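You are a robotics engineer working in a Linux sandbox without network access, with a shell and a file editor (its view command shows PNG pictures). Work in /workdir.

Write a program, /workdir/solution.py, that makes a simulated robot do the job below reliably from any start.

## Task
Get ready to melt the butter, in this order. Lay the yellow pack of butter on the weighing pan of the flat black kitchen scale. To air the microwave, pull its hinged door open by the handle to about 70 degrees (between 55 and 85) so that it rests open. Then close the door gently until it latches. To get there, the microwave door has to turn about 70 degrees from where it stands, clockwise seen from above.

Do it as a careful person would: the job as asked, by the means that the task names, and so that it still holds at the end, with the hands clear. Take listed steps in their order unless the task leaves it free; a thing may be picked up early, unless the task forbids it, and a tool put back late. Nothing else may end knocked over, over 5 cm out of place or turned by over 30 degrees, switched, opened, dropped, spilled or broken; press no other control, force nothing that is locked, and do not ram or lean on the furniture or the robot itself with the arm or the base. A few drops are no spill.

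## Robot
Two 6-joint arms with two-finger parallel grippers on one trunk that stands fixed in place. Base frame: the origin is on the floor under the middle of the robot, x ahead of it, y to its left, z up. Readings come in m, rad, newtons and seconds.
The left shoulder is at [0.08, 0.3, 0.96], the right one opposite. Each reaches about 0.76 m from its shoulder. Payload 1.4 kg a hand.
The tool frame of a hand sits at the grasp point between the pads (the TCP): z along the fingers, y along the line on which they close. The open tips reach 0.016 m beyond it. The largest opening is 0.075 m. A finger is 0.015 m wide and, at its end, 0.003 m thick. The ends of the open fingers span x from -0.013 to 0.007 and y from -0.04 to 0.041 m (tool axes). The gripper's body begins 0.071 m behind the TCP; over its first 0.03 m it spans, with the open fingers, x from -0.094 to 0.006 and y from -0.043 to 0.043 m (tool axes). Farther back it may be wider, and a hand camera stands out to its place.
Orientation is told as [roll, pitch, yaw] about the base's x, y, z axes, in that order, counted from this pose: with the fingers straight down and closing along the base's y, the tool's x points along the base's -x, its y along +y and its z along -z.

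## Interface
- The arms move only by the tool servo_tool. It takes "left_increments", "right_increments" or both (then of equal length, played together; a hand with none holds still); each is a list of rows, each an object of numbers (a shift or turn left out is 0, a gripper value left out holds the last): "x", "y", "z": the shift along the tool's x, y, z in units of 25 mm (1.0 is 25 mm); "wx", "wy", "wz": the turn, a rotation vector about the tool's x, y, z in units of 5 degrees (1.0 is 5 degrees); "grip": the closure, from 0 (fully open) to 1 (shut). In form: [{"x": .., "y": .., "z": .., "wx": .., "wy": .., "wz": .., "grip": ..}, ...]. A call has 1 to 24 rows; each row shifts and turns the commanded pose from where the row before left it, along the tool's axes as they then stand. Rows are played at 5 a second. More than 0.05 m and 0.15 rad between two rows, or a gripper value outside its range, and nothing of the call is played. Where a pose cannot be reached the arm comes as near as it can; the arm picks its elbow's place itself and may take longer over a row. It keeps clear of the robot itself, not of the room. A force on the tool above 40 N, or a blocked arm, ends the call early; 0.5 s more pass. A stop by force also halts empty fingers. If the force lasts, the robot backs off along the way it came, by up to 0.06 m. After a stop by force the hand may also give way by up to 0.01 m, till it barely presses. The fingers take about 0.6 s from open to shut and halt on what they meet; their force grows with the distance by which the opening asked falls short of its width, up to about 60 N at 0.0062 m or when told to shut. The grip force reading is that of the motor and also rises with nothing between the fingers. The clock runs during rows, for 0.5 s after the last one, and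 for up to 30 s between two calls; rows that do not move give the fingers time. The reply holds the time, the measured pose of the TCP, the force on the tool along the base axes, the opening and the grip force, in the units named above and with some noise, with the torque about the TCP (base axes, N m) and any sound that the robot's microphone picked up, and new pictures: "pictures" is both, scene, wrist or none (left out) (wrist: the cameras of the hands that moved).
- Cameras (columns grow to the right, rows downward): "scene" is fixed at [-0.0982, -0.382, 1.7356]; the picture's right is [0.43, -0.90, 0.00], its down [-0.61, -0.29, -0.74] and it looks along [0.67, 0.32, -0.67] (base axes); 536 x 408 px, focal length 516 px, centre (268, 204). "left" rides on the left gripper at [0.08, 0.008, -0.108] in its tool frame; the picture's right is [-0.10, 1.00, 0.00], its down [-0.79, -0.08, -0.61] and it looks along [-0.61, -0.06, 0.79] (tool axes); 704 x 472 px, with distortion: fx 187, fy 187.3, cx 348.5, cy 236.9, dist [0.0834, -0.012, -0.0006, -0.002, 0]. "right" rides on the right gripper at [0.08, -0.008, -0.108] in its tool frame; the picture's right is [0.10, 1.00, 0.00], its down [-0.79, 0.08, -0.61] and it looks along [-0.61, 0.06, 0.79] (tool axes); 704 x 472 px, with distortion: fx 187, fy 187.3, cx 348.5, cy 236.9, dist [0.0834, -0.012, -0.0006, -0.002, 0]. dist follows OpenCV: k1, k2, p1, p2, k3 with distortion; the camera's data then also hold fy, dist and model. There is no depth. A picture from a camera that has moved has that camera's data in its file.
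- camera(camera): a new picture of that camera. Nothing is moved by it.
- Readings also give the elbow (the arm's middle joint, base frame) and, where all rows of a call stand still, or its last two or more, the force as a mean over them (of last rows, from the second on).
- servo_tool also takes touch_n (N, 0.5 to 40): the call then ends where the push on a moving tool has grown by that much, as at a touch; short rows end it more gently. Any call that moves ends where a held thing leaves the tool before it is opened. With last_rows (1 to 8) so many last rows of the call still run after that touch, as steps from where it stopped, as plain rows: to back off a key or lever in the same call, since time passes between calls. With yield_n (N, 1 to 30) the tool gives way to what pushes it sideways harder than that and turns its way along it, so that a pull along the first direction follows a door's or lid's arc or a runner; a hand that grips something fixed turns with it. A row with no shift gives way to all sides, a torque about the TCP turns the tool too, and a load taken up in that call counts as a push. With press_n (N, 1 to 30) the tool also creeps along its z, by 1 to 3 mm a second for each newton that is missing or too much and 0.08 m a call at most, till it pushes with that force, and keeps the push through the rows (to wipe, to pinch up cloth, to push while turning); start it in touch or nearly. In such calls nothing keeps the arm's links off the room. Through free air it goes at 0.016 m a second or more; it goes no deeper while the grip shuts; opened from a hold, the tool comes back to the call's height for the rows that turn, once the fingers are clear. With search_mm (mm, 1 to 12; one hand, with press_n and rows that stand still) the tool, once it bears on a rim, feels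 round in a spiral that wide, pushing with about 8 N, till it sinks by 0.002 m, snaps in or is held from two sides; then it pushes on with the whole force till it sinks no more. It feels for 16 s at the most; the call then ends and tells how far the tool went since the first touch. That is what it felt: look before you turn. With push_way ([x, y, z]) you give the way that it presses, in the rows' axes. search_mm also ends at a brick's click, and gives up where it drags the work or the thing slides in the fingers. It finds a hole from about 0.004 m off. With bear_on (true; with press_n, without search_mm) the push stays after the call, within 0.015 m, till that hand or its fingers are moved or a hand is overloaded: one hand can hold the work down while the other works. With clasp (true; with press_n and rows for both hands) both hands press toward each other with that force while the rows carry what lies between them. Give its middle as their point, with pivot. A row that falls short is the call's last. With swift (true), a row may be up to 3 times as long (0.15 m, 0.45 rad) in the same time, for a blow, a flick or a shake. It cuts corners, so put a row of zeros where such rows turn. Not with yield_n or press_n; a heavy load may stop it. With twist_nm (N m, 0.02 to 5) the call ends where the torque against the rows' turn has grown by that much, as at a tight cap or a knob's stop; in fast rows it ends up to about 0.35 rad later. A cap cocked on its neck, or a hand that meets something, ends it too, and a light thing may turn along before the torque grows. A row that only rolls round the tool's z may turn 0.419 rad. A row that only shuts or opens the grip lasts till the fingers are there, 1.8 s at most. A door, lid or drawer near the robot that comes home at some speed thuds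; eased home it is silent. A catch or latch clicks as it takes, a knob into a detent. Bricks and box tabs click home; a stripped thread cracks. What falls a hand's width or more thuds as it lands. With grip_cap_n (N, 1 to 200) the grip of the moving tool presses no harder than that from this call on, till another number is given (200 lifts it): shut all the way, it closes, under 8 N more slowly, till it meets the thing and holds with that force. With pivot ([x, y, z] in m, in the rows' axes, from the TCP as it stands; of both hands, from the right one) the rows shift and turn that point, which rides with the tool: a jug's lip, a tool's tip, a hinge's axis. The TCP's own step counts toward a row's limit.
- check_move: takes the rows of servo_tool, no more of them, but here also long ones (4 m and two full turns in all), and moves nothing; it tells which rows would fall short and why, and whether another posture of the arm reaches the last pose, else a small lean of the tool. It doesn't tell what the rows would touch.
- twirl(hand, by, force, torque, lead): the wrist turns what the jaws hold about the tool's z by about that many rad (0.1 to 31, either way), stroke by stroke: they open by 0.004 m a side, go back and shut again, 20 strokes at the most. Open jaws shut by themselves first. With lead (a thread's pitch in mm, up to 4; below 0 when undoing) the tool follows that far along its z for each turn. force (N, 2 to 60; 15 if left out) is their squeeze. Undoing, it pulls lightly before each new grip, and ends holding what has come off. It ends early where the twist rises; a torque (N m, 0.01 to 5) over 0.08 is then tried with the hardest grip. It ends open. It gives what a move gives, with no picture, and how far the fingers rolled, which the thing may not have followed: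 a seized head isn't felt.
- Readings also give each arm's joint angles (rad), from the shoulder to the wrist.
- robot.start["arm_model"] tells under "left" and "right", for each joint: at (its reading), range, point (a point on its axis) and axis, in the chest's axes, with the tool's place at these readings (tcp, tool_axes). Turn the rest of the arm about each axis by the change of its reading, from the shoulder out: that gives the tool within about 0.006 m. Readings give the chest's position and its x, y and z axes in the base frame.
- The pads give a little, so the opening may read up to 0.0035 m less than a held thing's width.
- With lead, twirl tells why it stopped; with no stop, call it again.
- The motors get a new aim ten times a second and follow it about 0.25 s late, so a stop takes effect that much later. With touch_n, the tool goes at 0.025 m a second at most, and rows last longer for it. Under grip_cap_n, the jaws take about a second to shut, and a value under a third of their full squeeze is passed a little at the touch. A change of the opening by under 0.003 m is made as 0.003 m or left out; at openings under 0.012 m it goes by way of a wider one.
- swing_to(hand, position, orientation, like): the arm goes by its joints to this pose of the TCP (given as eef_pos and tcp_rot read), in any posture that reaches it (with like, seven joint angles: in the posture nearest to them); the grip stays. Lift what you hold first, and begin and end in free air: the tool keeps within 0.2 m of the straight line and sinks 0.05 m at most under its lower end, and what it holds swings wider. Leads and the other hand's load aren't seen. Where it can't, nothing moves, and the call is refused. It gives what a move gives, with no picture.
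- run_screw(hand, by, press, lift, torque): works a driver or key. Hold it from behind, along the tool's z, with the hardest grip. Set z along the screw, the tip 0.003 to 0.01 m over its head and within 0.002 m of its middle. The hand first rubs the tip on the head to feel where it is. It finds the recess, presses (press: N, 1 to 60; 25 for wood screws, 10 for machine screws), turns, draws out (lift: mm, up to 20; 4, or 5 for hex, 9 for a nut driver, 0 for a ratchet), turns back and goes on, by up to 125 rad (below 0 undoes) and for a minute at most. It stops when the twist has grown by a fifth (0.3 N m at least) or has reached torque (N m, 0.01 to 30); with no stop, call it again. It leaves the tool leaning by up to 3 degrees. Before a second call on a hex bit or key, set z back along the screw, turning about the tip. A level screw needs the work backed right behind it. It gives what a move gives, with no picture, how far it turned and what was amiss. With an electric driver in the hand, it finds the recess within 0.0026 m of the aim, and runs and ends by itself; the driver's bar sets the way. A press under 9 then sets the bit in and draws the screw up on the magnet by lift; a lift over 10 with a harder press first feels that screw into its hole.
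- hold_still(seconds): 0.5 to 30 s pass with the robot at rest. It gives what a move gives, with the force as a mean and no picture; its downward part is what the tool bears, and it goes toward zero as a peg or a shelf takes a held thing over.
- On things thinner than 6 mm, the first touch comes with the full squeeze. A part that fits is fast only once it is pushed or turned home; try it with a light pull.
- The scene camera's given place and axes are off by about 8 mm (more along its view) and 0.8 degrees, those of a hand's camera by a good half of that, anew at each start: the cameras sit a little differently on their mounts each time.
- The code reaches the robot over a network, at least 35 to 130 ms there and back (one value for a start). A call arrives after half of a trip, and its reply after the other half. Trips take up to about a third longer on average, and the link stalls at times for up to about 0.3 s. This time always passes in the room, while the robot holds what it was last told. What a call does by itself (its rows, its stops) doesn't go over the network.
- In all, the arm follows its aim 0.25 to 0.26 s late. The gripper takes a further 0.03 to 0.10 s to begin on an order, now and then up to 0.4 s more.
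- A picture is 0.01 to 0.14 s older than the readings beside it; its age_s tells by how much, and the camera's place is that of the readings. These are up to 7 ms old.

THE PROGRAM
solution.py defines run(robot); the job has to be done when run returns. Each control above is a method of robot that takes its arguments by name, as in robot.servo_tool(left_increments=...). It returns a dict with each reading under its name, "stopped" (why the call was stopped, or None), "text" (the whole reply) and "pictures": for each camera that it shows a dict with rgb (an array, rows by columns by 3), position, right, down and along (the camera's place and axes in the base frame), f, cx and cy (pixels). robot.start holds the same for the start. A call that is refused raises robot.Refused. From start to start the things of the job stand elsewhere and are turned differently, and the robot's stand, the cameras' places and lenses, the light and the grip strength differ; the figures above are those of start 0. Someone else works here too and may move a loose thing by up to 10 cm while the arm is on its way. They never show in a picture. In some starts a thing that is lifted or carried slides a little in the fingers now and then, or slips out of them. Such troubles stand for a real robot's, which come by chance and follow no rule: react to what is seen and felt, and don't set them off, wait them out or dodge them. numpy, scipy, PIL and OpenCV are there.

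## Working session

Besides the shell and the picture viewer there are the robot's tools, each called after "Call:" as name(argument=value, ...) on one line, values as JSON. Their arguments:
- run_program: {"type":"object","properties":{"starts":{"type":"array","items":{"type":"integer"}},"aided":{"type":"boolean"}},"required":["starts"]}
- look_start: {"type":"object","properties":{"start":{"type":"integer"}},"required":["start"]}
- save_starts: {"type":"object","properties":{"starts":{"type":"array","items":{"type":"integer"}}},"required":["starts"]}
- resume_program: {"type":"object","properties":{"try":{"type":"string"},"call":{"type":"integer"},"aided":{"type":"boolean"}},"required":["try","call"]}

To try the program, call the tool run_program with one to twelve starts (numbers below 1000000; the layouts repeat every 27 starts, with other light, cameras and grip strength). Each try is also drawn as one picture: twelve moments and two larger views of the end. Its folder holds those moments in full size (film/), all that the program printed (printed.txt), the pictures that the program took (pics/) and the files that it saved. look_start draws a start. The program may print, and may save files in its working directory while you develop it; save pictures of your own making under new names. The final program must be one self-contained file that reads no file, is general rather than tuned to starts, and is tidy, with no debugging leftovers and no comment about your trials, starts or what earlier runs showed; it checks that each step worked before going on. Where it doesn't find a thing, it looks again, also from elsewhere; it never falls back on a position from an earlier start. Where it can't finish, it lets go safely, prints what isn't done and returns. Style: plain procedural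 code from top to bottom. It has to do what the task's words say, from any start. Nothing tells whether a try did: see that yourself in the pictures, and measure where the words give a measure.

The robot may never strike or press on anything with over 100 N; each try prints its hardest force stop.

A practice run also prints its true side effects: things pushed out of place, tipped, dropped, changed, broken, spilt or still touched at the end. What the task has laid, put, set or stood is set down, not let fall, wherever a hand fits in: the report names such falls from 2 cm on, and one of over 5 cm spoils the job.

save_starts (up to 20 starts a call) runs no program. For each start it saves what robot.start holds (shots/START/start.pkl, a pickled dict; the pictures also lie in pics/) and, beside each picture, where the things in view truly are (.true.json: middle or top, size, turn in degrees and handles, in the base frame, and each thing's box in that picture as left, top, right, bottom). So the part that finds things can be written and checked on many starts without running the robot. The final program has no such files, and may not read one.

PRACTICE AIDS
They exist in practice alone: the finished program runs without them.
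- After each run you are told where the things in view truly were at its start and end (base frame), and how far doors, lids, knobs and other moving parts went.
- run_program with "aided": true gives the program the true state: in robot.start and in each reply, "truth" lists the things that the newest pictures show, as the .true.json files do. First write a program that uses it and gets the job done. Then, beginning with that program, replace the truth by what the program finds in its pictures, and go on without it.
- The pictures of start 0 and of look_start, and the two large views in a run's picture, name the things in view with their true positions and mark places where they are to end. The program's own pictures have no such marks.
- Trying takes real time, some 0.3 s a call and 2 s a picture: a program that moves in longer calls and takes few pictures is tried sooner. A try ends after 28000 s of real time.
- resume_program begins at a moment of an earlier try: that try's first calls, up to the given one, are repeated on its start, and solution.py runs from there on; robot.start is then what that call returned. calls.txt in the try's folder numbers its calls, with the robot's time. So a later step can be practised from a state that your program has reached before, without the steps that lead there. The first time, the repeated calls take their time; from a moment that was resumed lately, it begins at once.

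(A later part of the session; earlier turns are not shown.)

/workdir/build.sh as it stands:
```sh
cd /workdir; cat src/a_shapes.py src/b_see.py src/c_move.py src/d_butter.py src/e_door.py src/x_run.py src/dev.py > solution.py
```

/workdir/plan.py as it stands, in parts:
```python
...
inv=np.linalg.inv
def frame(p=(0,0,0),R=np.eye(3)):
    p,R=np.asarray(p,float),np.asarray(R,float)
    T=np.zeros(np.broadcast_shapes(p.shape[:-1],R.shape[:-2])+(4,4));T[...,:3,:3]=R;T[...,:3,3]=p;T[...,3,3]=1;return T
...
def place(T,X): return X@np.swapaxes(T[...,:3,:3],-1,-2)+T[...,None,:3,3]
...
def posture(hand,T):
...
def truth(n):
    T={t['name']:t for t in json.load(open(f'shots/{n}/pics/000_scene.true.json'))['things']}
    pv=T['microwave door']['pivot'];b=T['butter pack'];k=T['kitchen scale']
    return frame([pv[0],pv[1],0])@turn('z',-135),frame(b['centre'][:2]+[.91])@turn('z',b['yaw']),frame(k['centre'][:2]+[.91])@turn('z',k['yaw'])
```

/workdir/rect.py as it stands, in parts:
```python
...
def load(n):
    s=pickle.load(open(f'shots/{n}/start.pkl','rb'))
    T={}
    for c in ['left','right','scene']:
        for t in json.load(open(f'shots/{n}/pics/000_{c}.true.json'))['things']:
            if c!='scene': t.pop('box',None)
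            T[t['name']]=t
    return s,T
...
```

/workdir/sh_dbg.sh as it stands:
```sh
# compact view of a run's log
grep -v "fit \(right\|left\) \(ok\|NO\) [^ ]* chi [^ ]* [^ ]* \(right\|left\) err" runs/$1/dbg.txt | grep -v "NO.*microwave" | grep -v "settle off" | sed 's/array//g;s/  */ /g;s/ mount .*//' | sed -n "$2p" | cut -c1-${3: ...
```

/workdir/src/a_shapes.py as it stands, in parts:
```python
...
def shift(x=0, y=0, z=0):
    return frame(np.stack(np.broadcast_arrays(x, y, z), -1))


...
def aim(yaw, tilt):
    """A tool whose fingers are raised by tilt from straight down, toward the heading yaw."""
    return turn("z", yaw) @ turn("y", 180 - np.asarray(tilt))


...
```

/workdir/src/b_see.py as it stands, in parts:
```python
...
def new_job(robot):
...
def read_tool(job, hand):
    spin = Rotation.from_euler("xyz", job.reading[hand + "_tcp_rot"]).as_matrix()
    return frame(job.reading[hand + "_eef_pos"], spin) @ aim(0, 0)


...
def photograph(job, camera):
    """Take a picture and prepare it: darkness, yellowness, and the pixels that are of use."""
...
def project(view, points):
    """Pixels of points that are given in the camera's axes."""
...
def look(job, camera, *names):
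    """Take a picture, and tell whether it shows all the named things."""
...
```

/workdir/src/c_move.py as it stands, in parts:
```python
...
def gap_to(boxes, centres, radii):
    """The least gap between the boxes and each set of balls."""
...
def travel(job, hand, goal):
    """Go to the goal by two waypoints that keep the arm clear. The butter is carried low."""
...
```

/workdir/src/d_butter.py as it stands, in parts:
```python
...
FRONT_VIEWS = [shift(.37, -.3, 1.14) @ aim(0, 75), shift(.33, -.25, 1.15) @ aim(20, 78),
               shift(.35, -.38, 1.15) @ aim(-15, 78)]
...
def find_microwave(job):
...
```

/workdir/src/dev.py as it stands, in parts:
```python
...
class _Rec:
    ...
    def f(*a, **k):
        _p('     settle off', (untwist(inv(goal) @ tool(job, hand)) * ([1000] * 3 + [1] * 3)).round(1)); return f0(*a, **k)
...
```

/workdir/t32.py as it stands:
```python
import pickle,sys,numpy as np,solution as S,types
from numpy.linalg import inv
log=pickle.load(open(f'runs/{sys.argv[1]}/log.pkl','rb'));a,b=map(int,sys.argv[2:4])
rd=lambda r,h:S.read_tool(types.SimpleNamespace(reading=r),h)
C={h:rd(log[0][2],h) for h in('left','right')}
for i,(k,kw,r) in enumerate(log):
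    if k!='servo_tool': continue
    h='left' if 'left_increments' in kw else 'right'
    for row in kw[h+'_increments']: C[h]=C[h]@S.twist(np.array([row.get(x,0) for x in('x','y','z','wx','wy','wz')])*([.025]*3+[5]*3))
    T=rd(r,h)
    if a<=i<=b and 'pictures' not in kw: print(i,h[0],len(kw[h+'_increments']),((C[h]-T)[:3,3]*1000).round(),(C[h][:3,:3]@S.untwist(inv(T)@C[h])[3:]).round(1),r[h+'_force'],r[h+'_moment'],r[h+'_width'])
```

```bash
cd /workdir && sh sh_dbg.sh 016_start119 '62,175' 200 | grep -v "settled True" | sed 's/microwave \[.*\] -13[0-9.]* //;s/ F \[.*\] w/ w/' | cut -c1-110 | sed -n '1,95p' | awk 'NR>18' | paste - - | cut -c1-200
```

```text
 #62 t144.1 left 3rows [0.781 0.2439 1.0547] w 0.0338 0.0 	 #63 t146.5 left 9rows [0.708 0.2936 1.0402] w 0.0338 0.0 
 #64 t148.7 left 3rows [0.7075 0.2934 1.0379] w 0.0745 0.0 	 #65 fit left ok 126/150 chi 4 1.8s door 69.5 left err [ 7.4 -4.7 7.3] [-0.5 0.7 1.6]
 #67 fit left ok 126/151 chi 0 1.5s door 69.5 left err [ 7.5 -4.7 7.2] [-0.5 0.7 1.6]	 bar grip left ([10.0, 6.0, 1.045, 0.0], 27, ([0.2781, 0.0037, 0.0126, 0. ]), 0.0, 0.0, 0.9447641177453828)
 #68 t162.9 left 3rows [0.6982 0.3023 1.0451] w 0.0745 0.0 	 #69 t163.7 left 1rows [0.6981 0.3025 1.0545] w 0.0745 0.1 
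 #70 fit left ok 132/156 chi 0 0.8s door 69.5 left err [ 7.7 -4.6 7.6] [-0.5 0.7 1.5]	 #71 t167.7 left 3rows [0.698 0.3028 1.0559] w 0.0346 0.1 
 #72 t168.9 left 6rows [0.704 0.3 1.0741] w 0.0346 0.2 stopped in row 3 (left hand): the arm was blocked; the 	 #73 t170.1 left 3rows [0.704 0.3001 1.074 ] w 0.0346 0.2 
 #74 t172.5 left 9rows [0.6347 0.351 1.0665] w 0.0346 0.1 	 #75 t174.7 left 3rows [0.6351 0.3501 1.0658] w 0.0745 0.0 
 #76 fit left ok 135/158 chi 1 0.7s door 69.4 left err [ 6. -4.4 7.1] [-0.6 0.2 1.4]	 bar grip left ([10.0, 6.0, 1.045, 0.0], 27, ([0.2625, 0.0039, 0.0125, 0. ]), 0.0, 0.0, 0.9291186559426157)
 #77 t182.1 left 7rows [0.6918 0.3015 1.0677] w 0.0745 0.1 	 #78 t183.3 left 3rows [0.7 0.3033 1.0464] w 0.0745 0.0 
 #79 fit left ok 133/161 chi 1 0.8s door 69.5 left err [ 6.5 -3. 6.2] [-0.7 0.6 1.5]	 #80 t187.4 left 3rows [0.7002 0.303 1.046 ] w 0.0346 0.1 
 #81 t189.2 left 6rows [0.7426 0.2701 1.0531] w 0.0346 0.0 	 #82 fit left ok 122/137 chi 0 1.0s door 69.6 left err [ 6.8 -2.6 5.7] [-0.7 0.8 1.6]
 #83 t192.2 left 3rows [0.7427 0.2699 1.0533] w 0.0346 0.0 	 #84 t193.8 left 5rows [0.7807 0.2431 1.0517] w 0.0346 0.0 
 #85 t195.8 left 3rows [0.7821 0.2427 1.0517] w 0.0118 32.3 	 #86 t201.3 left 24rows [0.734 0.0842 1.0528] w 0.0114 31.2 
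 #87 t203.4 left 8rows [0.736 0.0244 1.0534] w 0.0114 30.6 	 #88 t206.4 left 12rows [ 0.7403 -0.004 1.0544] w 0.0114 29.9 
 #89 t207.4 left 2rows [ 0.7412 -0.0031 1.0545] w 0.0114 30.2 	 #90 t208.8 left 3rows [ 0.741 -0.0033 1.0546] w 0.0342 0.1 
 #91 t211.2 left 9rows [0.6702 0.0428 1.0379] w 0.0342 0.1 	 #92 t212.8 left 3rows [0.6698 0.042 1.0374] w 0.0749 0.1 
 #93 fit left ok 191/223 chi 3 0.8s door 28.2 left err [10.3 -6.2 5.1] [-0.7 1.6 2.7]	 #94 t219.7 left 21rows [0.2922 0.224 0.8878] w 0.0749 0.0 
 bar grip right ([52.0, 12.0, 1.065, 0.008], 0, ([0. , 0. , 0. , 0.8609]), 0.0, 0.0, 3.0608870054831)	 #95 t225.8 right 18rows [ 0.6376 -0.0156 1.0642] w 0.0749 0.0 
 #96 t226.6 right 1rows [ 0.6415 -0.011 1.0619] w 0.0749 0.1 	 #97 fit right ok 88/92 chi 0 1.1s door 28.1 right err [-2.1 -6.7 -6.5] [-0.5 0.2 -0.4]
 #98 t231.1 right 3rows [ 0.6412 -0.0104 1.0644] w 0.035 0.0 	 #99 t232.8 right 6rows [ 0.6934 -0.0019 1.0668] w 0.035 0.0 
 #100 t233.6 right 1rows [ 0.696 -0.0034 1.0635] w 0.035 0.1 	 #101 fit right ok 83/95 chi 1 0.9s door 27.8 right err [-1.3 -5. -6.7] [-0.7 0.3 -0.5]
 #102 t236.6 right 3rows [ 0.6961 -0.0035 1.0633] w 0.035 0.1 	 #103 t238.4 right 5rows [ 0.7378 -0.0041 1.0628] w 0.035 0.0 
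 #104 t240.2 right 3rows [ 0.7379 -0.004 1.0633] w 0.0118 33.8 	 #105 t244.8 right 20rows [ 0.7956 -0.1356 1.0625] w 0.0118 33.6 
 #106 t247.4 right 10rows [ 0.8118 -0.1566 1.0621] w 0.0118 34.0 heard: click	 #107 t248.2 right 1rows [ 0.8113 -0.1562 1.0623] w 0.0118 33.9 
 #108 t250.0 right 3rows [ 0.8107 -0.1553 1.0631] w 0.0338 0.0 	 #109 t252.6 right 9rows [ 0.7286 -0.169 1.0447] w 0.0338 0.1 
 #110 t254.9 right 3rows [ 0.7287 -0.1696 1.0428] w 0.0749 0.1 	 #111 fit right ok 127/132 chi 1 0.8s door -0.1 right err [-0. -6.2 -5.6] [-0.2 -0.2 -0.2]
 #112 t261.1 right 18rows [ 0.3809 -0.3197 1.0832] w 0.0749 0.0 	 #113 fit right ok 56/58 chi 0 0.8s door -0.1 right err [ 0.4 -5.3 -5.6] [-0.4 -0.2 -0.2]
 #113 fit right ok 63/63 chi 1 0.3s scale [ 0.6201 -0.4158 0.9116] -134.8 	 #113 fit right ok 63/63 chi 0 0.4s butter [ 0.6377 -0.4319 0.9277] -163.2 tilt 0 
```

```bash
cd /workdir && python3 - <<'E'
import pickle,numpy as np,types,solution as S
from plan import truth
log=pickle.load(open('runs/016_start119/log.pkl','rb'));M=truth(11)[0]
for i in (64,68,69,71,72,73,74,77,78,80,81):
    k,kw,r=log[i];print(i,r['left_eef_pos'],r['left_joint angles'],r['left_force'],r['left_moment'],r['stopped'] or '')
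print([l for l in log[72][2]['text'].split('\n') if not l.startswith(('time','left_','right_','chest'))])
print(np.round([list(x.values()) for x in log[72][1]['left_increments']],2)[:2])
T=S.read_tool(types.SimpleNamespace(reading=log[72][2]),'left');print(S.place(np.linalg.inv(M),S.posture('left',T[None])[2][0]).round(2))
E
python3 t32.py 016_start119 62 84 2>&1 | cut -c1-100; grep -c "blocked" runs/01*/dbg.txt | grep -v ":0"
```

```text
64 [0.7075, 0.2934, 1.0379] [-0.169, 0.773, 0.0, 1.414, -0.745, 0.841, 0.136] [-1.2, 0.4, 0.0] [0.0, 0.0, -0.01] 
68 [0.6982, 0.3023, 1.0451] [-0.202, 0.768, 0.0, 1.41, -0.764, 0.749, 0.155] [2.5, -0.5, -2.4] [-0.03, 0.07, 0.09] 
69 [0.6981, 0.3025, 1.0545] [-0.202, 0.757, 0.0, 1.405, -0.771, 0.75, 0.155] [1.2, -0.5, -3.5] [-0.02, 0.01, 0.01] 
71 [0.698, 0.3028, 1.0559] [-0.204, 0.757, 0.0, 1.405, -0.777, 0.75, 0.162] [1.1, 0.0, -1.8] [-0.04, -0.01, 0.01] 
72 [0.704, 0.3, 1.0741] [-0.195, 0.761, 0.0, 1.349, -0.756, 0.761, 0.161] [0.8, 0.4, 0.1] [0.0, 0.02, -0.02] stopped in row 3 (left hand): the arm was blocked; the commanded pose is now the measured one
73 [0.704, 0.3001, 1.074] [-0.195, 0.761, 0.0, 1.349, -0.756, 0.761, 0.161] [-0.4, 0.0, 0.3] [-0.02, 0.0, 0.0] 
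74 [0.6347, 0.351, 1.0665] [-0.333, 0.574, 0.0, 1.696, -0.939, 0.63, 0.206] [4.3, 1.0, 1.4] [0.01, 0.07, 0.07] 
77 [0.6918, 0.3015, 1.0677] [-0.204, 0.717, 0.0, 1.429, -0.77, 0.747, 0.145] [-7.1, -1.1, -0.4] [-0.01, -0.03, -0.09] 
78 [0.7, 0.3033, 1.0464] [-0.202, 0.766, 0.0, 1.401, -0.745, 0.756, 0.138] [-6.9, -1.5, -0.2] [0.0, -0.06, 0.01] 
80 [0.7002, 0.303, 1.046] [-0.202, 0.768, 0.0, 1.4, -0.747, 0.756, 0.138] [-6.0, 0.2, 0.3] [-0.01, -0.06, 0.03] 
81 [0.7426, 0.2701, 1.0531] [-0.129, 0.922, 0.0, 1.105, -0.611, 0.822, 0.133] [-8.3, -0.8, -0.3] [-0.01, -0.05, -0.04] 
["left joints allow a turn about the tool's z of: [2.094, -1.745]", 'the left forearm leant on something, up to 17 N', 'stops so far: 1', 'stopped in row 3 (left hand): the arm was blocked; the commanded pose is now the measured one']
[[ 0.07  0.01  0.36 -0.01  0.02  0.  ]
 [ 0.07  0.01  0.36 -0.01  0.02  0.  ]]
[[ 0.47 -0.83  1.06]
 [ 0.39 -0.78  1.15]
 [ 0.36 -0.76  1.2 ]
 [ 0.34 -0.75  1.18]
 [ 0.31 -0.73  1.17]
 [ 0.29 -0.71  1.15]
 [ 0.26 -0.7   1.13]
 [ 0.24 -0.68  1.11]
 [ 0.21 -0.66  1.09]
 [ 0.19 -0.65  1.08]
 [ 0.13 -0.61  1.09]
 [ 0.14 -0.61  1.15]]
62 l 3 [-0.  4. -8.] [0.4 1.4 0.6] [0.9, -0.3, 0.3] [-0.01, 0.02, 0.03] 0.0338
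63 l 9 [-3.  1.  8.] [ 0.  -1.  -0.3] [9.8, -0.1, 0.0] [0.01, 0.07, 0.04] 0.0338
64 l 3 [-3.  1. 11.] [ 0.  -1.2 -0.3] [-1.2, 0.4, 0.0] [0.0, 0.0, -0.01] 0.0745
68 l 3 [-2.  2. 17.] [ 0.2 -2.1 -0.1] [2.5, -0.5, -2.4] [-0.03, 0.07, 0.09] 0.0745
69 l 1 [-2.  2. 14.] [ 0.2 -1.8  0. ] [1.2, -0.5, -3.5] [-0.02, 0.01, 0.01] 0.0745
71 l 3 [-1.  1. 12.] [ 0.4 -1.7  0.2] [1.1, 0.0, -1.8] [-0.04, -0.01, 0.01] 0.0346
72 l 6 [ 38. -27.  -9.] [0.4 0.6 0.4] [0.8, 0.4, 0.1] [0.0, 0.02, -0.02] 0.0346
73 l 3 [ 38. -27.  -9.] [0.4 0.6 0.4] [-0.4, 0.0, 0.3] [-0.02, 0.0, 0.0] 0.0346
74 l 9 [ 34. -27.  -0.] [ 0.6 -0.2  0.1] [4.3, 1.0, 1.4] [0.01, 0.07, 0.07] 0.0346
75 l 3 [ 34. -26.   1.] [ 0.6 -0.4  0.3] [1.0, 0.2, -0.3] [0.02, -0.01, -0.03] 0.0745
77 l 7 [ 41. -25. -17.] [0.4 1.4 0.6] [-7.1, -1.1, -0.4] [-0.01, -0.03, -0.09] 0.0745
78 l 3 [ 39. -27. -13.] [0.5 0.9 0.4] [-6.9, -1.5, -0.2] [0.0, -0.06, 0.01] 0.0745
80 l 3 [ 39. -26. -13.] [0.5 0.9 0.4] [-6.0, 0.2, 0.3] [-0.01, -0.06, 0.03] 0.0346
81 l 6 [ 40. -27. -16.] [0.5 0.8 0.5] [-8.3, -0.8, -0.3] [-0.01, -0.05, -0.04] 0.0346
83 l 3 [ 40. -27. -17.] [0.5 0.8 0.4] [-7.2, -1.1, -1.1] [-0.05, -0.05, 0.0] 0.0346
84 l 5 [ 40. -27. -18.] [0.4 1.2 0.7] [-18.3, -0.9, -0.8] [-0.04, -0.1, -0.08] 0.0346
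runs/015_start76/dbg.txt:5
runs/016_start119/dbg.txt:1
```

```bash
cd /workdir && ls runs/016_start119/film; python3 - <<'E'
import cv2,numpy as np,pickle,glob
fs=sorted(glob.glob('runs/016_start119/film/*.png'))
log=pickle.load(open('runs/016_start119/log.pkl','rb'))
a=cv2.imread([f for f in fs if 150<int(f.split('_')[-1][:-5])<200][0]);b=log[0][2]['pictures']['left']['rgb'][:,:,::-1]
c=log[0][2]['pictures']['scene']['rgb'][:,:,::-1]
a=cv2.resize(a,None,fx=1.5,fy=1.5);c=cv2.resize(c,(int(536*600/408),600))
cv2.imwrite('tmp/ov.png',np.hstack([a,c]))
E
```

```text
00_0s.png
01_21s.png
02_40s.png
03_54s.png
04_74s.png
05_93s.png
06_118s.png
07_144s.png
08_175s.png
09_194s.png
10_233s.png
11_262s.png
```

View /workdir/tmp/ov.png

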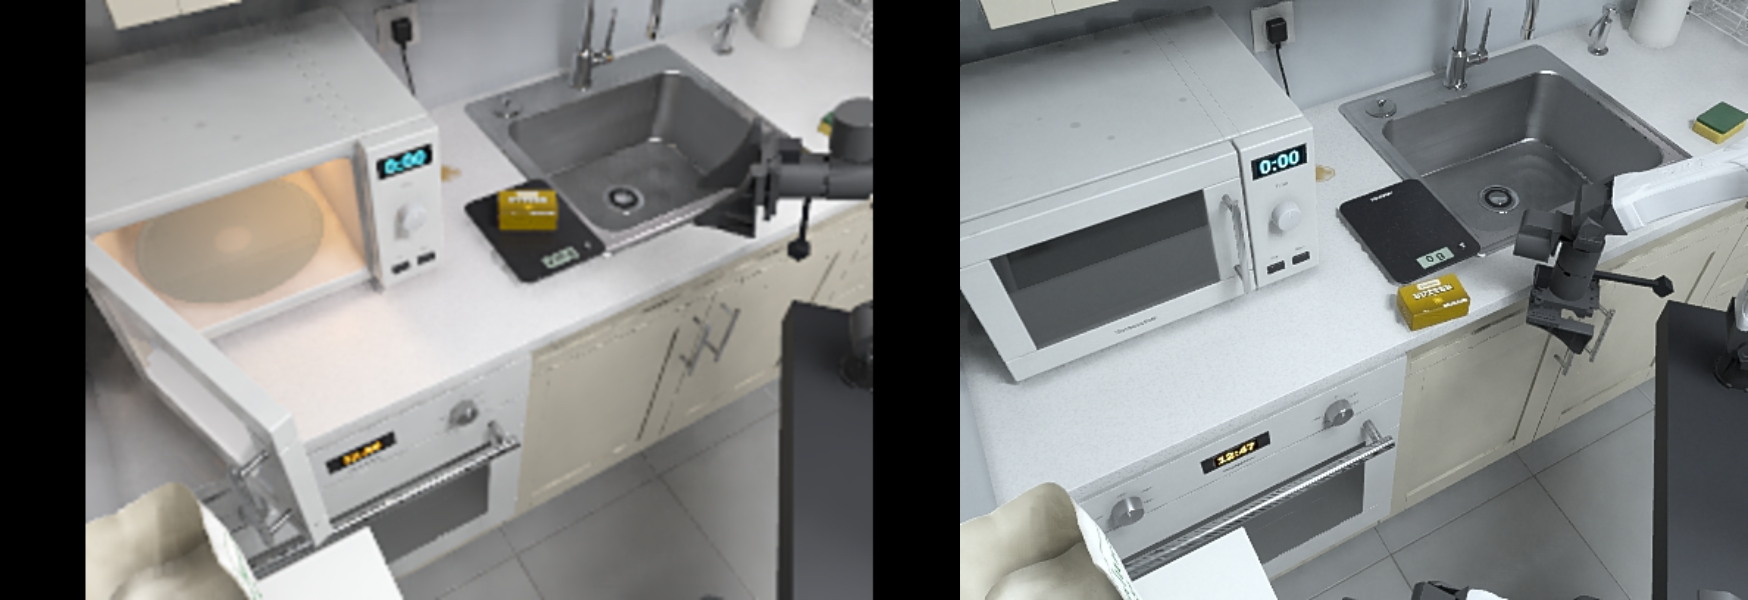

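```bash
cd /workdir && cat > t49.py <<'E'
import pickle,sys,types,numpy as np,cv2,solution as S
from plan import truth
run,n=sys.argv[1],int(sys.argv[1].split('start')[1]);log=pickle.load(open('runs/%s/log.pkl'%run,'rb'));M=truth(n%27)[0];tiles=[]
for a in sys.argv[2:]:
    i,cam=a.split(':');p=log[int(i)][2]['pictures'][cam];v=types.SimpleNamespace(**p)
    C=S.frame(v.position,np.column_stack([v.right,v.down,v.along]));im=np.ascontiguousarray(v.rgb[:,:,::-1]);K=1.25
    im=cv2.resize(im,None,fx=K,fy=K,interpolation=cv2.INTER_CUBIC)
    for a_,b_ in (((.187,-.475,1.185),(.187,-1.2,1.185)),((.187,-.475,1.185),(-.073,-.475,1.185))):
        q=S.place(np.linalg.inv(C)@M,np.linspace(a_,b_,25));q=q[q[:,2]>.03]
        for u in S.project(v,q)*K: cv2.circle(im,tuple(u.round().astype(int).tolist()),1,(0,0,255),-1)
    tiles.append(im[::-1,::-1])
cv2.imwrite('tmp/ov.png',np.hstack(tiles))
E
python3 t49.py 016_start119 97:right 3:right
```

```text
(no output)
```

View /workdir/tmp/ov.png

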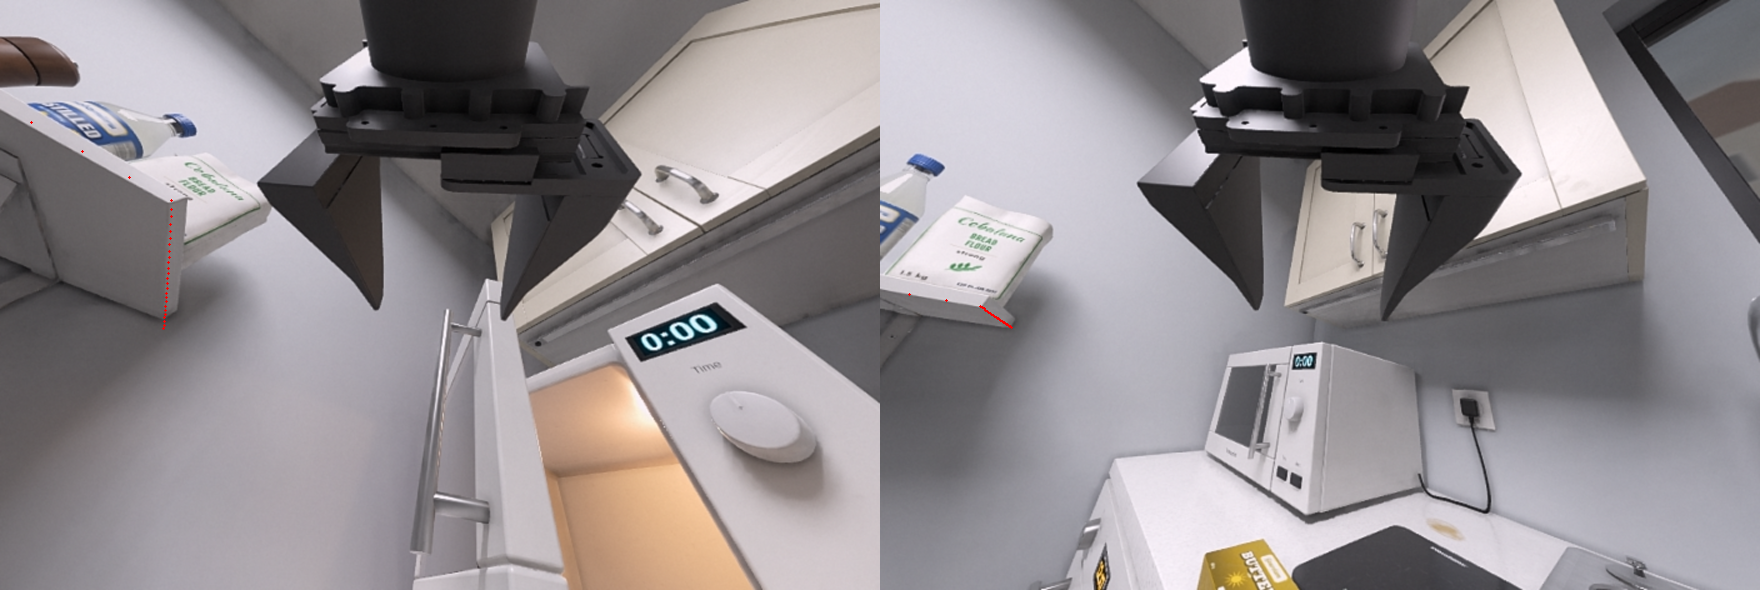

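```bash
cd /workdir && cat > t50.py <<'E'
import pickle,sys,types,glob,numpy as np,cv2,solution as S
from plan import truth
out=[]
for f in sorted(glob.glob('runs/01[456]*/log.pkl')):
    n=int(f.split('start')[1].split('/')[0]);M=truth(n%27)[0]
    for i,(k,kw,r) in enumerate(pickle.load(open(f,'rb'))):
        for cam,p in (r.get('pictures') or {}).items():
            if cam=='scene': continue
            v=types.SimpleNamespace(**p);C=np.linalg.inv(M)@S.frame(v.position,np.column_stack([v.right,v.down,v.along]))
            q=S.place(np.linalg.inv(C),[(.15,-.7,1.17),(-.06,-.7,1.05)])
            if (q[:,2]>.1).all():
                u=S.project(v,q)
                if (u>15).all() and (u<(690,455)).all() and (abs(u[:,0]-350)>130).all(): out.append((round(float(np.linalg.norm(q[0])),2),f[5:-8],i,cam,C[:3,3].round(2).tolist(),u.round().astype(int).tolist()))
out.sort();print(len(out))
for o in out[:6]+out[6::max(1,len(out)//10)]: print(o)
E
python3 t50.py
```

```text
17
(0.7, '015_start71', 18, 'right', [0.46, -0.11, 0.96], [[585, 359], [486, 279]])
(0.71, '015_start71', 8, 'right', [0.5, -0.1, 1.02], [[568, 328], [481, 264]])
(0.71, '015_start71', 11, 'right', [0.48, -0.1, 0.98], [[572, 344], [481, 272]])
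(0.77, '015_start71', 20, 'right', [0.6, -0.1, 0.99], [[606, 333], [517, 265]])
(0.78, '016_start119', 21, 'right', [0.72, -0.19, 1.0], [[683, 374], [578, 290]])
(0.78, '016_start146', 35, 'right', [0.72, -0.19, 1.0], [[674, 371], [572, 289]])
(0.81, '016_start119', 18, 'right', [0.73, -0.17, 0.97], [[575, 363], [505, 296]])
(0.81, '016_start146', 17, 'right', [0.73, -0.17, 0.97], [[578, 364], [506, 297]])
(0.81, '016_start146', 33, 'right', [0.74, -0.17, 0.97], [[571, 361], [502, 296]])
(0.82, '016_start119', 8, 'right', [0.77, -0.18, 1.03], [[549, 331], [493, 279]])
(0.82, '016_start119', 11, 'right', [0.75, -0.18, 0.99], [[560, 349], [497, 290]])
(0.82, '016_start146', 8, 'right', [0.78, -0.18, 1.03], [[547, 329], [492, 277]])
(0.82, '016_start146', 11, 'right', [0.75, -0.18, 0.99], [[561, 350], [498, 290]])
(0.82, '016_start146', 26, 'right', [0.76, -0.18, 1.0], [[556, 346], [496, 288]])
(0.83, '016_start146', 21, 'right', [0.79, -0.18, 1.07], [[544, 308], [492, 263]])
(0.83, '016_start146', 24, 'right', [0.78, -0.18, 1.03], [[546, 331], [491, 280]])
(0.96, '014_start60', 25, 'right', [0.81, -0.01, 1.06], [[684, 370], [589, 300]])
```

```bash
cd /workdir && cat > src/x_survey.py <<'E'
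def run(robot):
    job = new_job(robot)
    find_microwave(job)
    look(job, "right", "microwave")
    for hand, pose in (("right", shift(.55, -.02, 1.05) @ aim(70, 70)), ("right", shift(.6, .08, 1.07) @ aim(75, 80)),
                       ("right", FRONT_VIEWS[0]),
                       ("left", shift(.5, .2, 1.0) @ aim(35, 65)), ("left", shift(.4, .33, 1.0) @ aim(20, 60)),
                       ("left", shift(.45, .3, 1.04) @ aim(65, 70))):
        try:
            travel(job, hand, pose)
        except RuntimeError as e:
            print(e)
        photograph(job, hand)
E
cat src/a_shapes.py src/b_see.py src/c_move.py src/d_butter.py src/e_door.py src/x_survey.py src/dev.py > solution.py
```

```text
(no output)
```

Call:
run_program(starts=[11], aided=true)

```text
start 11: the program ran to its end; ended at 35 s after 18 calls; force stops 0; side effects: none; picture: runs/017_start11/film.png
truly, at the start (base frame, m): butter pack middle [0.544, -0.25, 0.93], turned -143.0 degrees; kitchen scale pan top [0.634, -0.421, 0.928], turned -135.0 degrees; microwave door middle [0.963, -0.078, 1.061], turned to 0.0 degrees (shut 0.0, open 100.0); kitchen scale middle [0.621, -0.409, 0.919], turned -135.0 degrees; oven temperature dial middle [0.647, -0.081, 0.816], turned to -0.0 degrees (shut 0.0, open 260.0)
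truly, at the end (base frame, m): butter pack middle [0.544, -0.25, 0.93], turned -143.0 degrees; kitchen scale pan top [0.634, -0.421, 0.928], turned -135.0 degrees; microwave door middle [0.963, -0.078, 1.061], turned to 0.0 degrees (shut 0.0, open 100.0); pepper mill middle [0.492, 0.52, 1.3], turned -45.0 degrees; white vinegar bottle middle [0.566, 0.474, 1.326], turned -45.0 degrees; kitchen scale middle [0.621, -0.409, 0.919], turned -135.0 degrees; bag of flour middle [0.662, 0.421, 1.304], turned -41.0 degrees; microwave time dial middle [0.772, -0.233, 1.067], turned to -0.0 degrees (shut 0.0, open 330.0); microwave start button middle [0.763, -0.255, 0.959], slid to -0.0 (shut 0.0, open 0.002)
truly, parts that move: microwave door turns from 0 (shut) to 100 (open) degrees: 0 at the start, 0 to 0 on the way, 0 at the end; oven temperature dial turns from 0 (shut) to 260 (open) degrees: -0 at the start, -0 to -0 on the way, -0 at the end; microwave time dial turns from 0 (shut) to 330 (open) degrees: -0 at the start, -0 to -0 on the way, -0 at the end; microwave start button slides from 0 (shut) to 2 (open) mm: -0 at the start, -0 to -0 on the way, -0 at the end; microwave stop button slides from 0 (shut) to 2 (open) mm: -0 at the start, -0 to -0 on the way, -0 at the end; oven mode dial turns from 0 (shut) to 270 (open) degrees: 0 at the start, 0 to 0 on the way, 0 at the end
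```

```bash
cd /workdir && sh build.sh && python3 - <<'E'
import pickle
log=pickle.load(open('runs/017_start11/log.pkl','rb'))
L=[(i,list(r['pictures'])[0]) for i,(k,kw,r) in enumerate(log) if r.get('pictures')];print(L)
E
cat runs/017_start11/printed.txt
```

```text
[(0, 'scene'), (3, 'right'), (4, 'right'), (6, 'right'), (8, 'right'), (10, 'right'), (12, 'left'), (15, 'left'), (18, 'left')]
```

```bash
cd /workdir && python3 t49.py 017_start11 6:right 8:right && cp tmp/ov.png tmp/ov1.png && python3 t49.py 017_start11 15:left 18:left && python3 -c "
import cv2,numpy as np
cv2.imwrite('tmp/ov.png',np.vstack([cv2.imread('tmp/ov1.png'),cv2.imread('tmp/ov.png')]))"
```

```text
(no output)
```

View /workdir/tmp/ov.png

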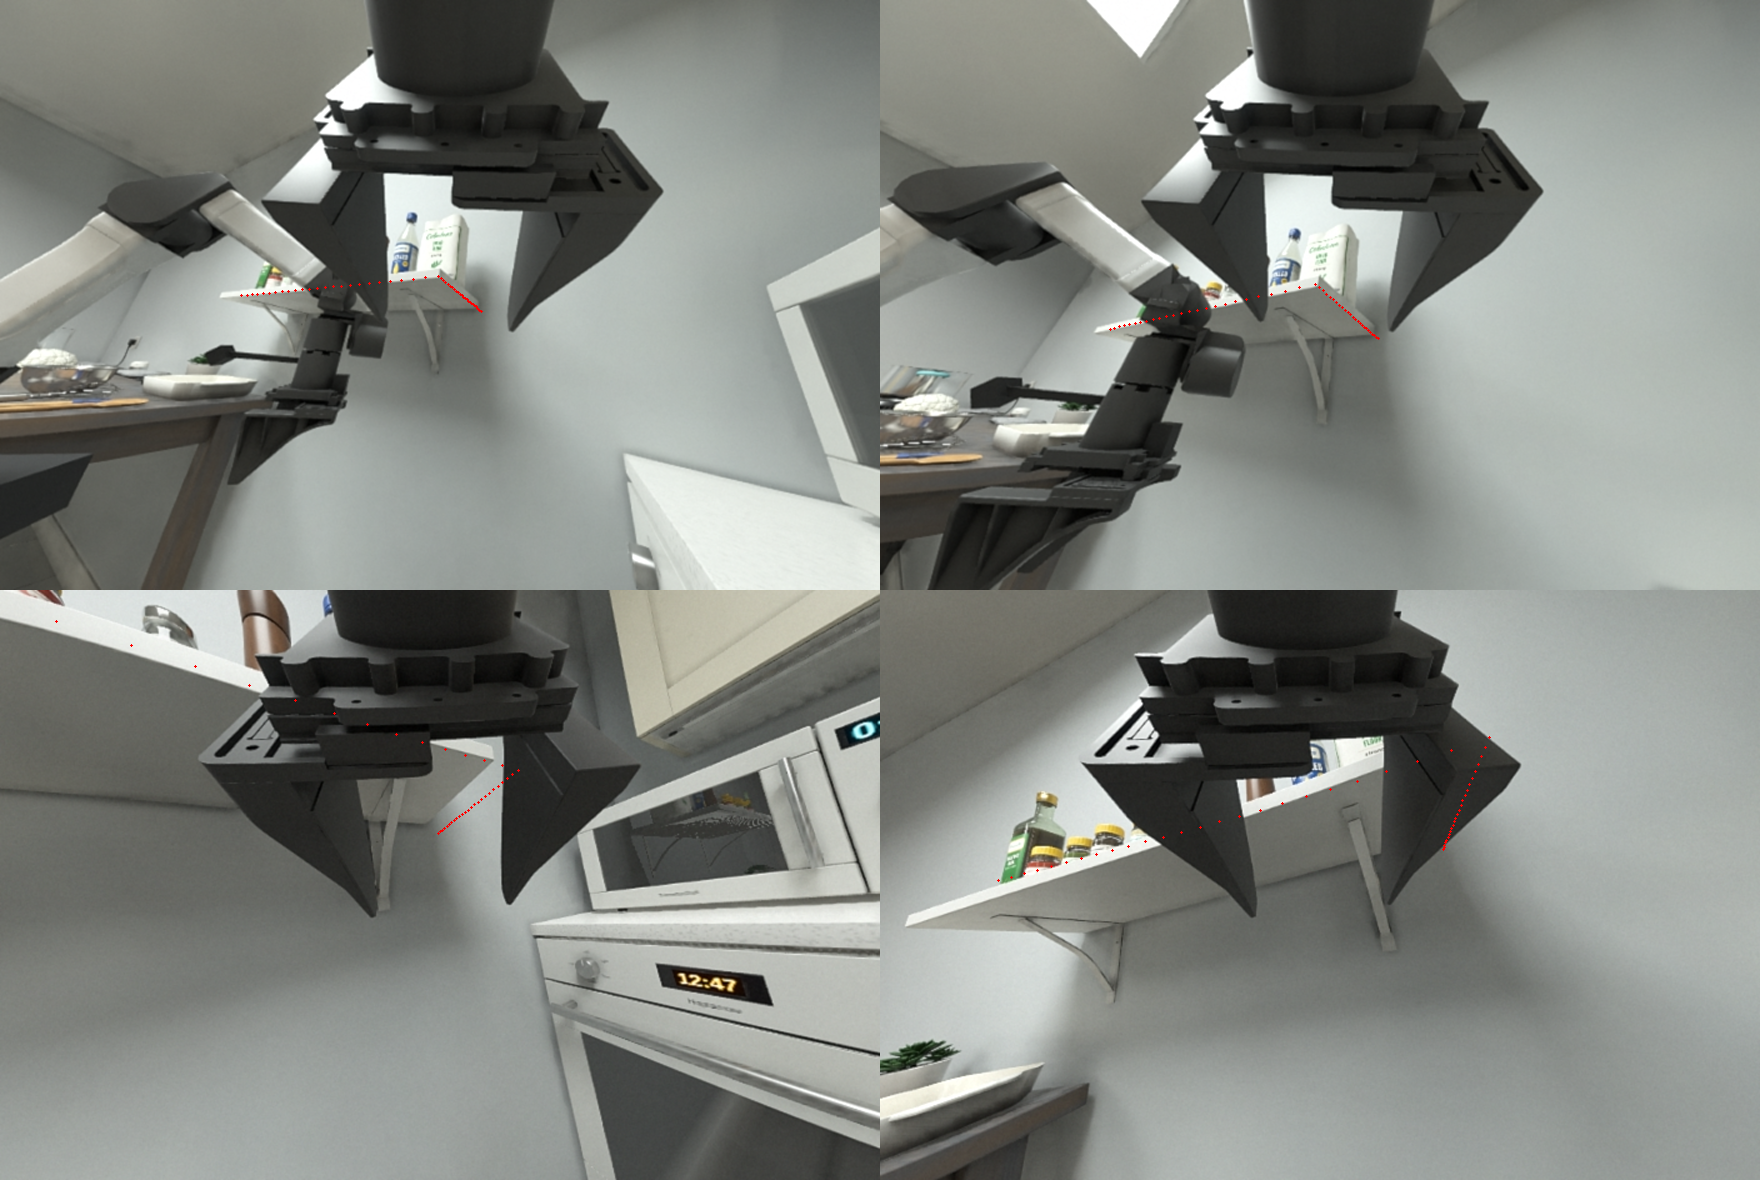

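```bash
cd /workdir && python3 - <<'E'
import pickle,types,numpy as np,cv2,solution as S
from plan import truth
log=pickle.load(open('runs/017_start11/log.pkl','rb'));M=truth(11)[0]
def ray(i,cam,x,y):
    v=types.SimpleNamespace(**log[i][2]['pictures'][cam]);C=np.linalg.inv(M)@S.frame(v.position,np.column_stack([v.right,v.down,v.along]))
    K=np.array([[v.f,0,v.cx],[0,v.f,v.cy],[0,0,1]]);f=cv2.undistortPoints(np.array([[[704-x/1.25,472-y/1.25]]],float),K,np.array(v.dist))
    return C[:3,3],C[:3,:3]@np.append(f,1)
def hit(r,ax,val): return (r[0]+r[1]*(val-r[0][ax])/r[1][ax]).round(3)
for nm,i,cam,tip,bot,top,c1,c2 in (('6',6,'right',(405,294),(435,372),(441,313),(439,277),(482,311)),('8',8,'right',(397,310),(441,424),(449,339),(438,286),(499,338))):
    print(nm,'tip',hit(ray(i,cam,*tip),2,1.185),'bottom',hit(ray(i,cam,*bot),0,-.073),'top',hit(ray(i,cam,*top),0,-.073),'corner',hit(ray(i,cam,*c1),2,1.185),hit(ray(i,cam,*c2),0,-.073))
    print('   tip on y',hit(ray(i,cam,*tip),1,hit(ray(i,cam,*top),0,-.073)[1]))
print('18',hit(ray(18,'left',467,218),2,1.195),hit(ray(18,'left',508,360),0,-.073),hit(ray(18,'left',115,326),2,1.195),hit(ray(18,'left',232,412),0,-.073),hit(ray(18,'left',240,335),0,-.073))
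print('15',hit(ray(15,'left',383,320),0,-.073),hit(ray(15,'left',378,230),0,-.073),hit(ray(15,'left',425,238),0,-.073))
# how close did the left arm come to the bracket in all runs?
E
sed -n '/^def posture/,/^def gap_to/p' src/c_move.py >/dev/null; python3 - <<'E'
import cv2
im=cv2.imread('/workdir/tmp/ov.png');a=cv2.resize(im[260:440,1240:1400],None,fx=4,fy=4,interpolation=cv2.INTER_CUBIC);b=cv2.resize(im[860:1040,960:1160],None,fx=4,fy=4,interpolation=cv2.INTER_CUBIC)
cv2.imwrite('/workdir/tmp/ov1.png',cv2.hconcat([a,b]))
E
```

```text
6 tip [ 0.103 -0.617  1.185] bottom [-0.073 -0.604  1.007] top [-0.073 -0.605  1.181] corner [ 0.184 -0.476  1.185] [-0.073 -0.472  1.185]
   tip on y [ 0.118 -0.605  1.179]
8 tip [ 0.131 -0.603  1.185] bottom [-0.073 -0.605  1.003] top [-0.073 -0.607  1.192] corner [ 0.181 -0.475  1.185] [-0.073 -0.473  1.186]
   tip on y [ 0.127 -0.607  1.187]
18 [ 0.13  -0.619  1.195] [-0.073 -0.608  1.008] [ 0.054 -1.54   1.195] [-0.073 -1.298  0.959] [-0.073 -1.322  1.152]
15 [-0.073 -0.619  1.006] [-0.073 -0.62   1.2  ] [-0.073 -0.51   1.194]
```

```bash
cd /workdir && cat > t51.py <<'E'
"""left arm's least gap to shelf and bracket, by the readings"""
import pickle,sys,types,glob,numpy as np,solution as S
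from plan import truth
BR=[((-.1,-.62,low),(front,-.59,1.2)) for front,low in ((.135,1.172),(.095,1.155),(.05,1.11),(0,1.06))]
o=[]
for f in sorted(glob.glob('runs/%s*/log.pkl'%sys.argv[1])):
    n=int(f.split('start')[1].split('/')[0]);M=truth(n%27)[0];log=pickle.load(open(f,'rb'))
    I=[i for i,(k,kw,r) in enumerate(log) if 'left_increments' in kw][1:]
    T=np.array([S.read_tool(types.SimpleNamespace(reading=log[i][2]),'left') for i in I]);L=S.posture('left',T)[2]
    gs,gb=[S.gap_to([(M,*b) for b in B],L,S.LINK_RADII) for B in([S.SHELF],BR)]
    lean=[i for i in I if 'leant' in log[i][2]['text']]
    o.append((n%27,'L%d(%d) %.0f/%.0f%s'%(n%27,n,gs.min()*1000,gb.min()*1000,' LEANT' if lean else '')))
    if lean: print(n,[(i,round(a*1000),round(b*1000)) for i,a,b in zip(I,gs,gb) if abs(i-lean[0])<10])
print('; '.join(t for _,t in sorted(o)))
E
python3 t51.py '01[456]'
```

```text
119 [(63, 23, 11), (64, 25, 13), (65, 25, 13), (67, 25, 13), (68, 20, 7), (69, 13, 0), (70, 13, 0), (71, 12, 0), (72, -2, -14), (73, -2, -14), (74, 5, 44), (75, 5, 44), (76, 5, 44), (77, 1, -10), (78, 18, 5), (79, 17, 5), (80, 18, 5), (81, 13, 9)]
L0(54) 13/27; L2(56) 6/27; L4(58) 5/36; L5(59) 14/21; L6(60) 7/6; L7(61) 8/22; L9(63) 17/69; L10(64) 11/0; L11(119) -2/-14 LEANT; L11(146) 1/-4; L12(66) 11/9; L13(67) 9/45; L15(69) 17/71; L16(70) 15/19; L17(71) 8/19; L19(73) 9/22; L20(74) 3/49; L21(75) 2/5; L22(103) 7/15; L22(130) 6/6; L22(76) 19/12; L23(77) 11/25; L24(78) 17/1; L25(79) 11/35; L25(79) 13/35; L26(80) 10/53
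```

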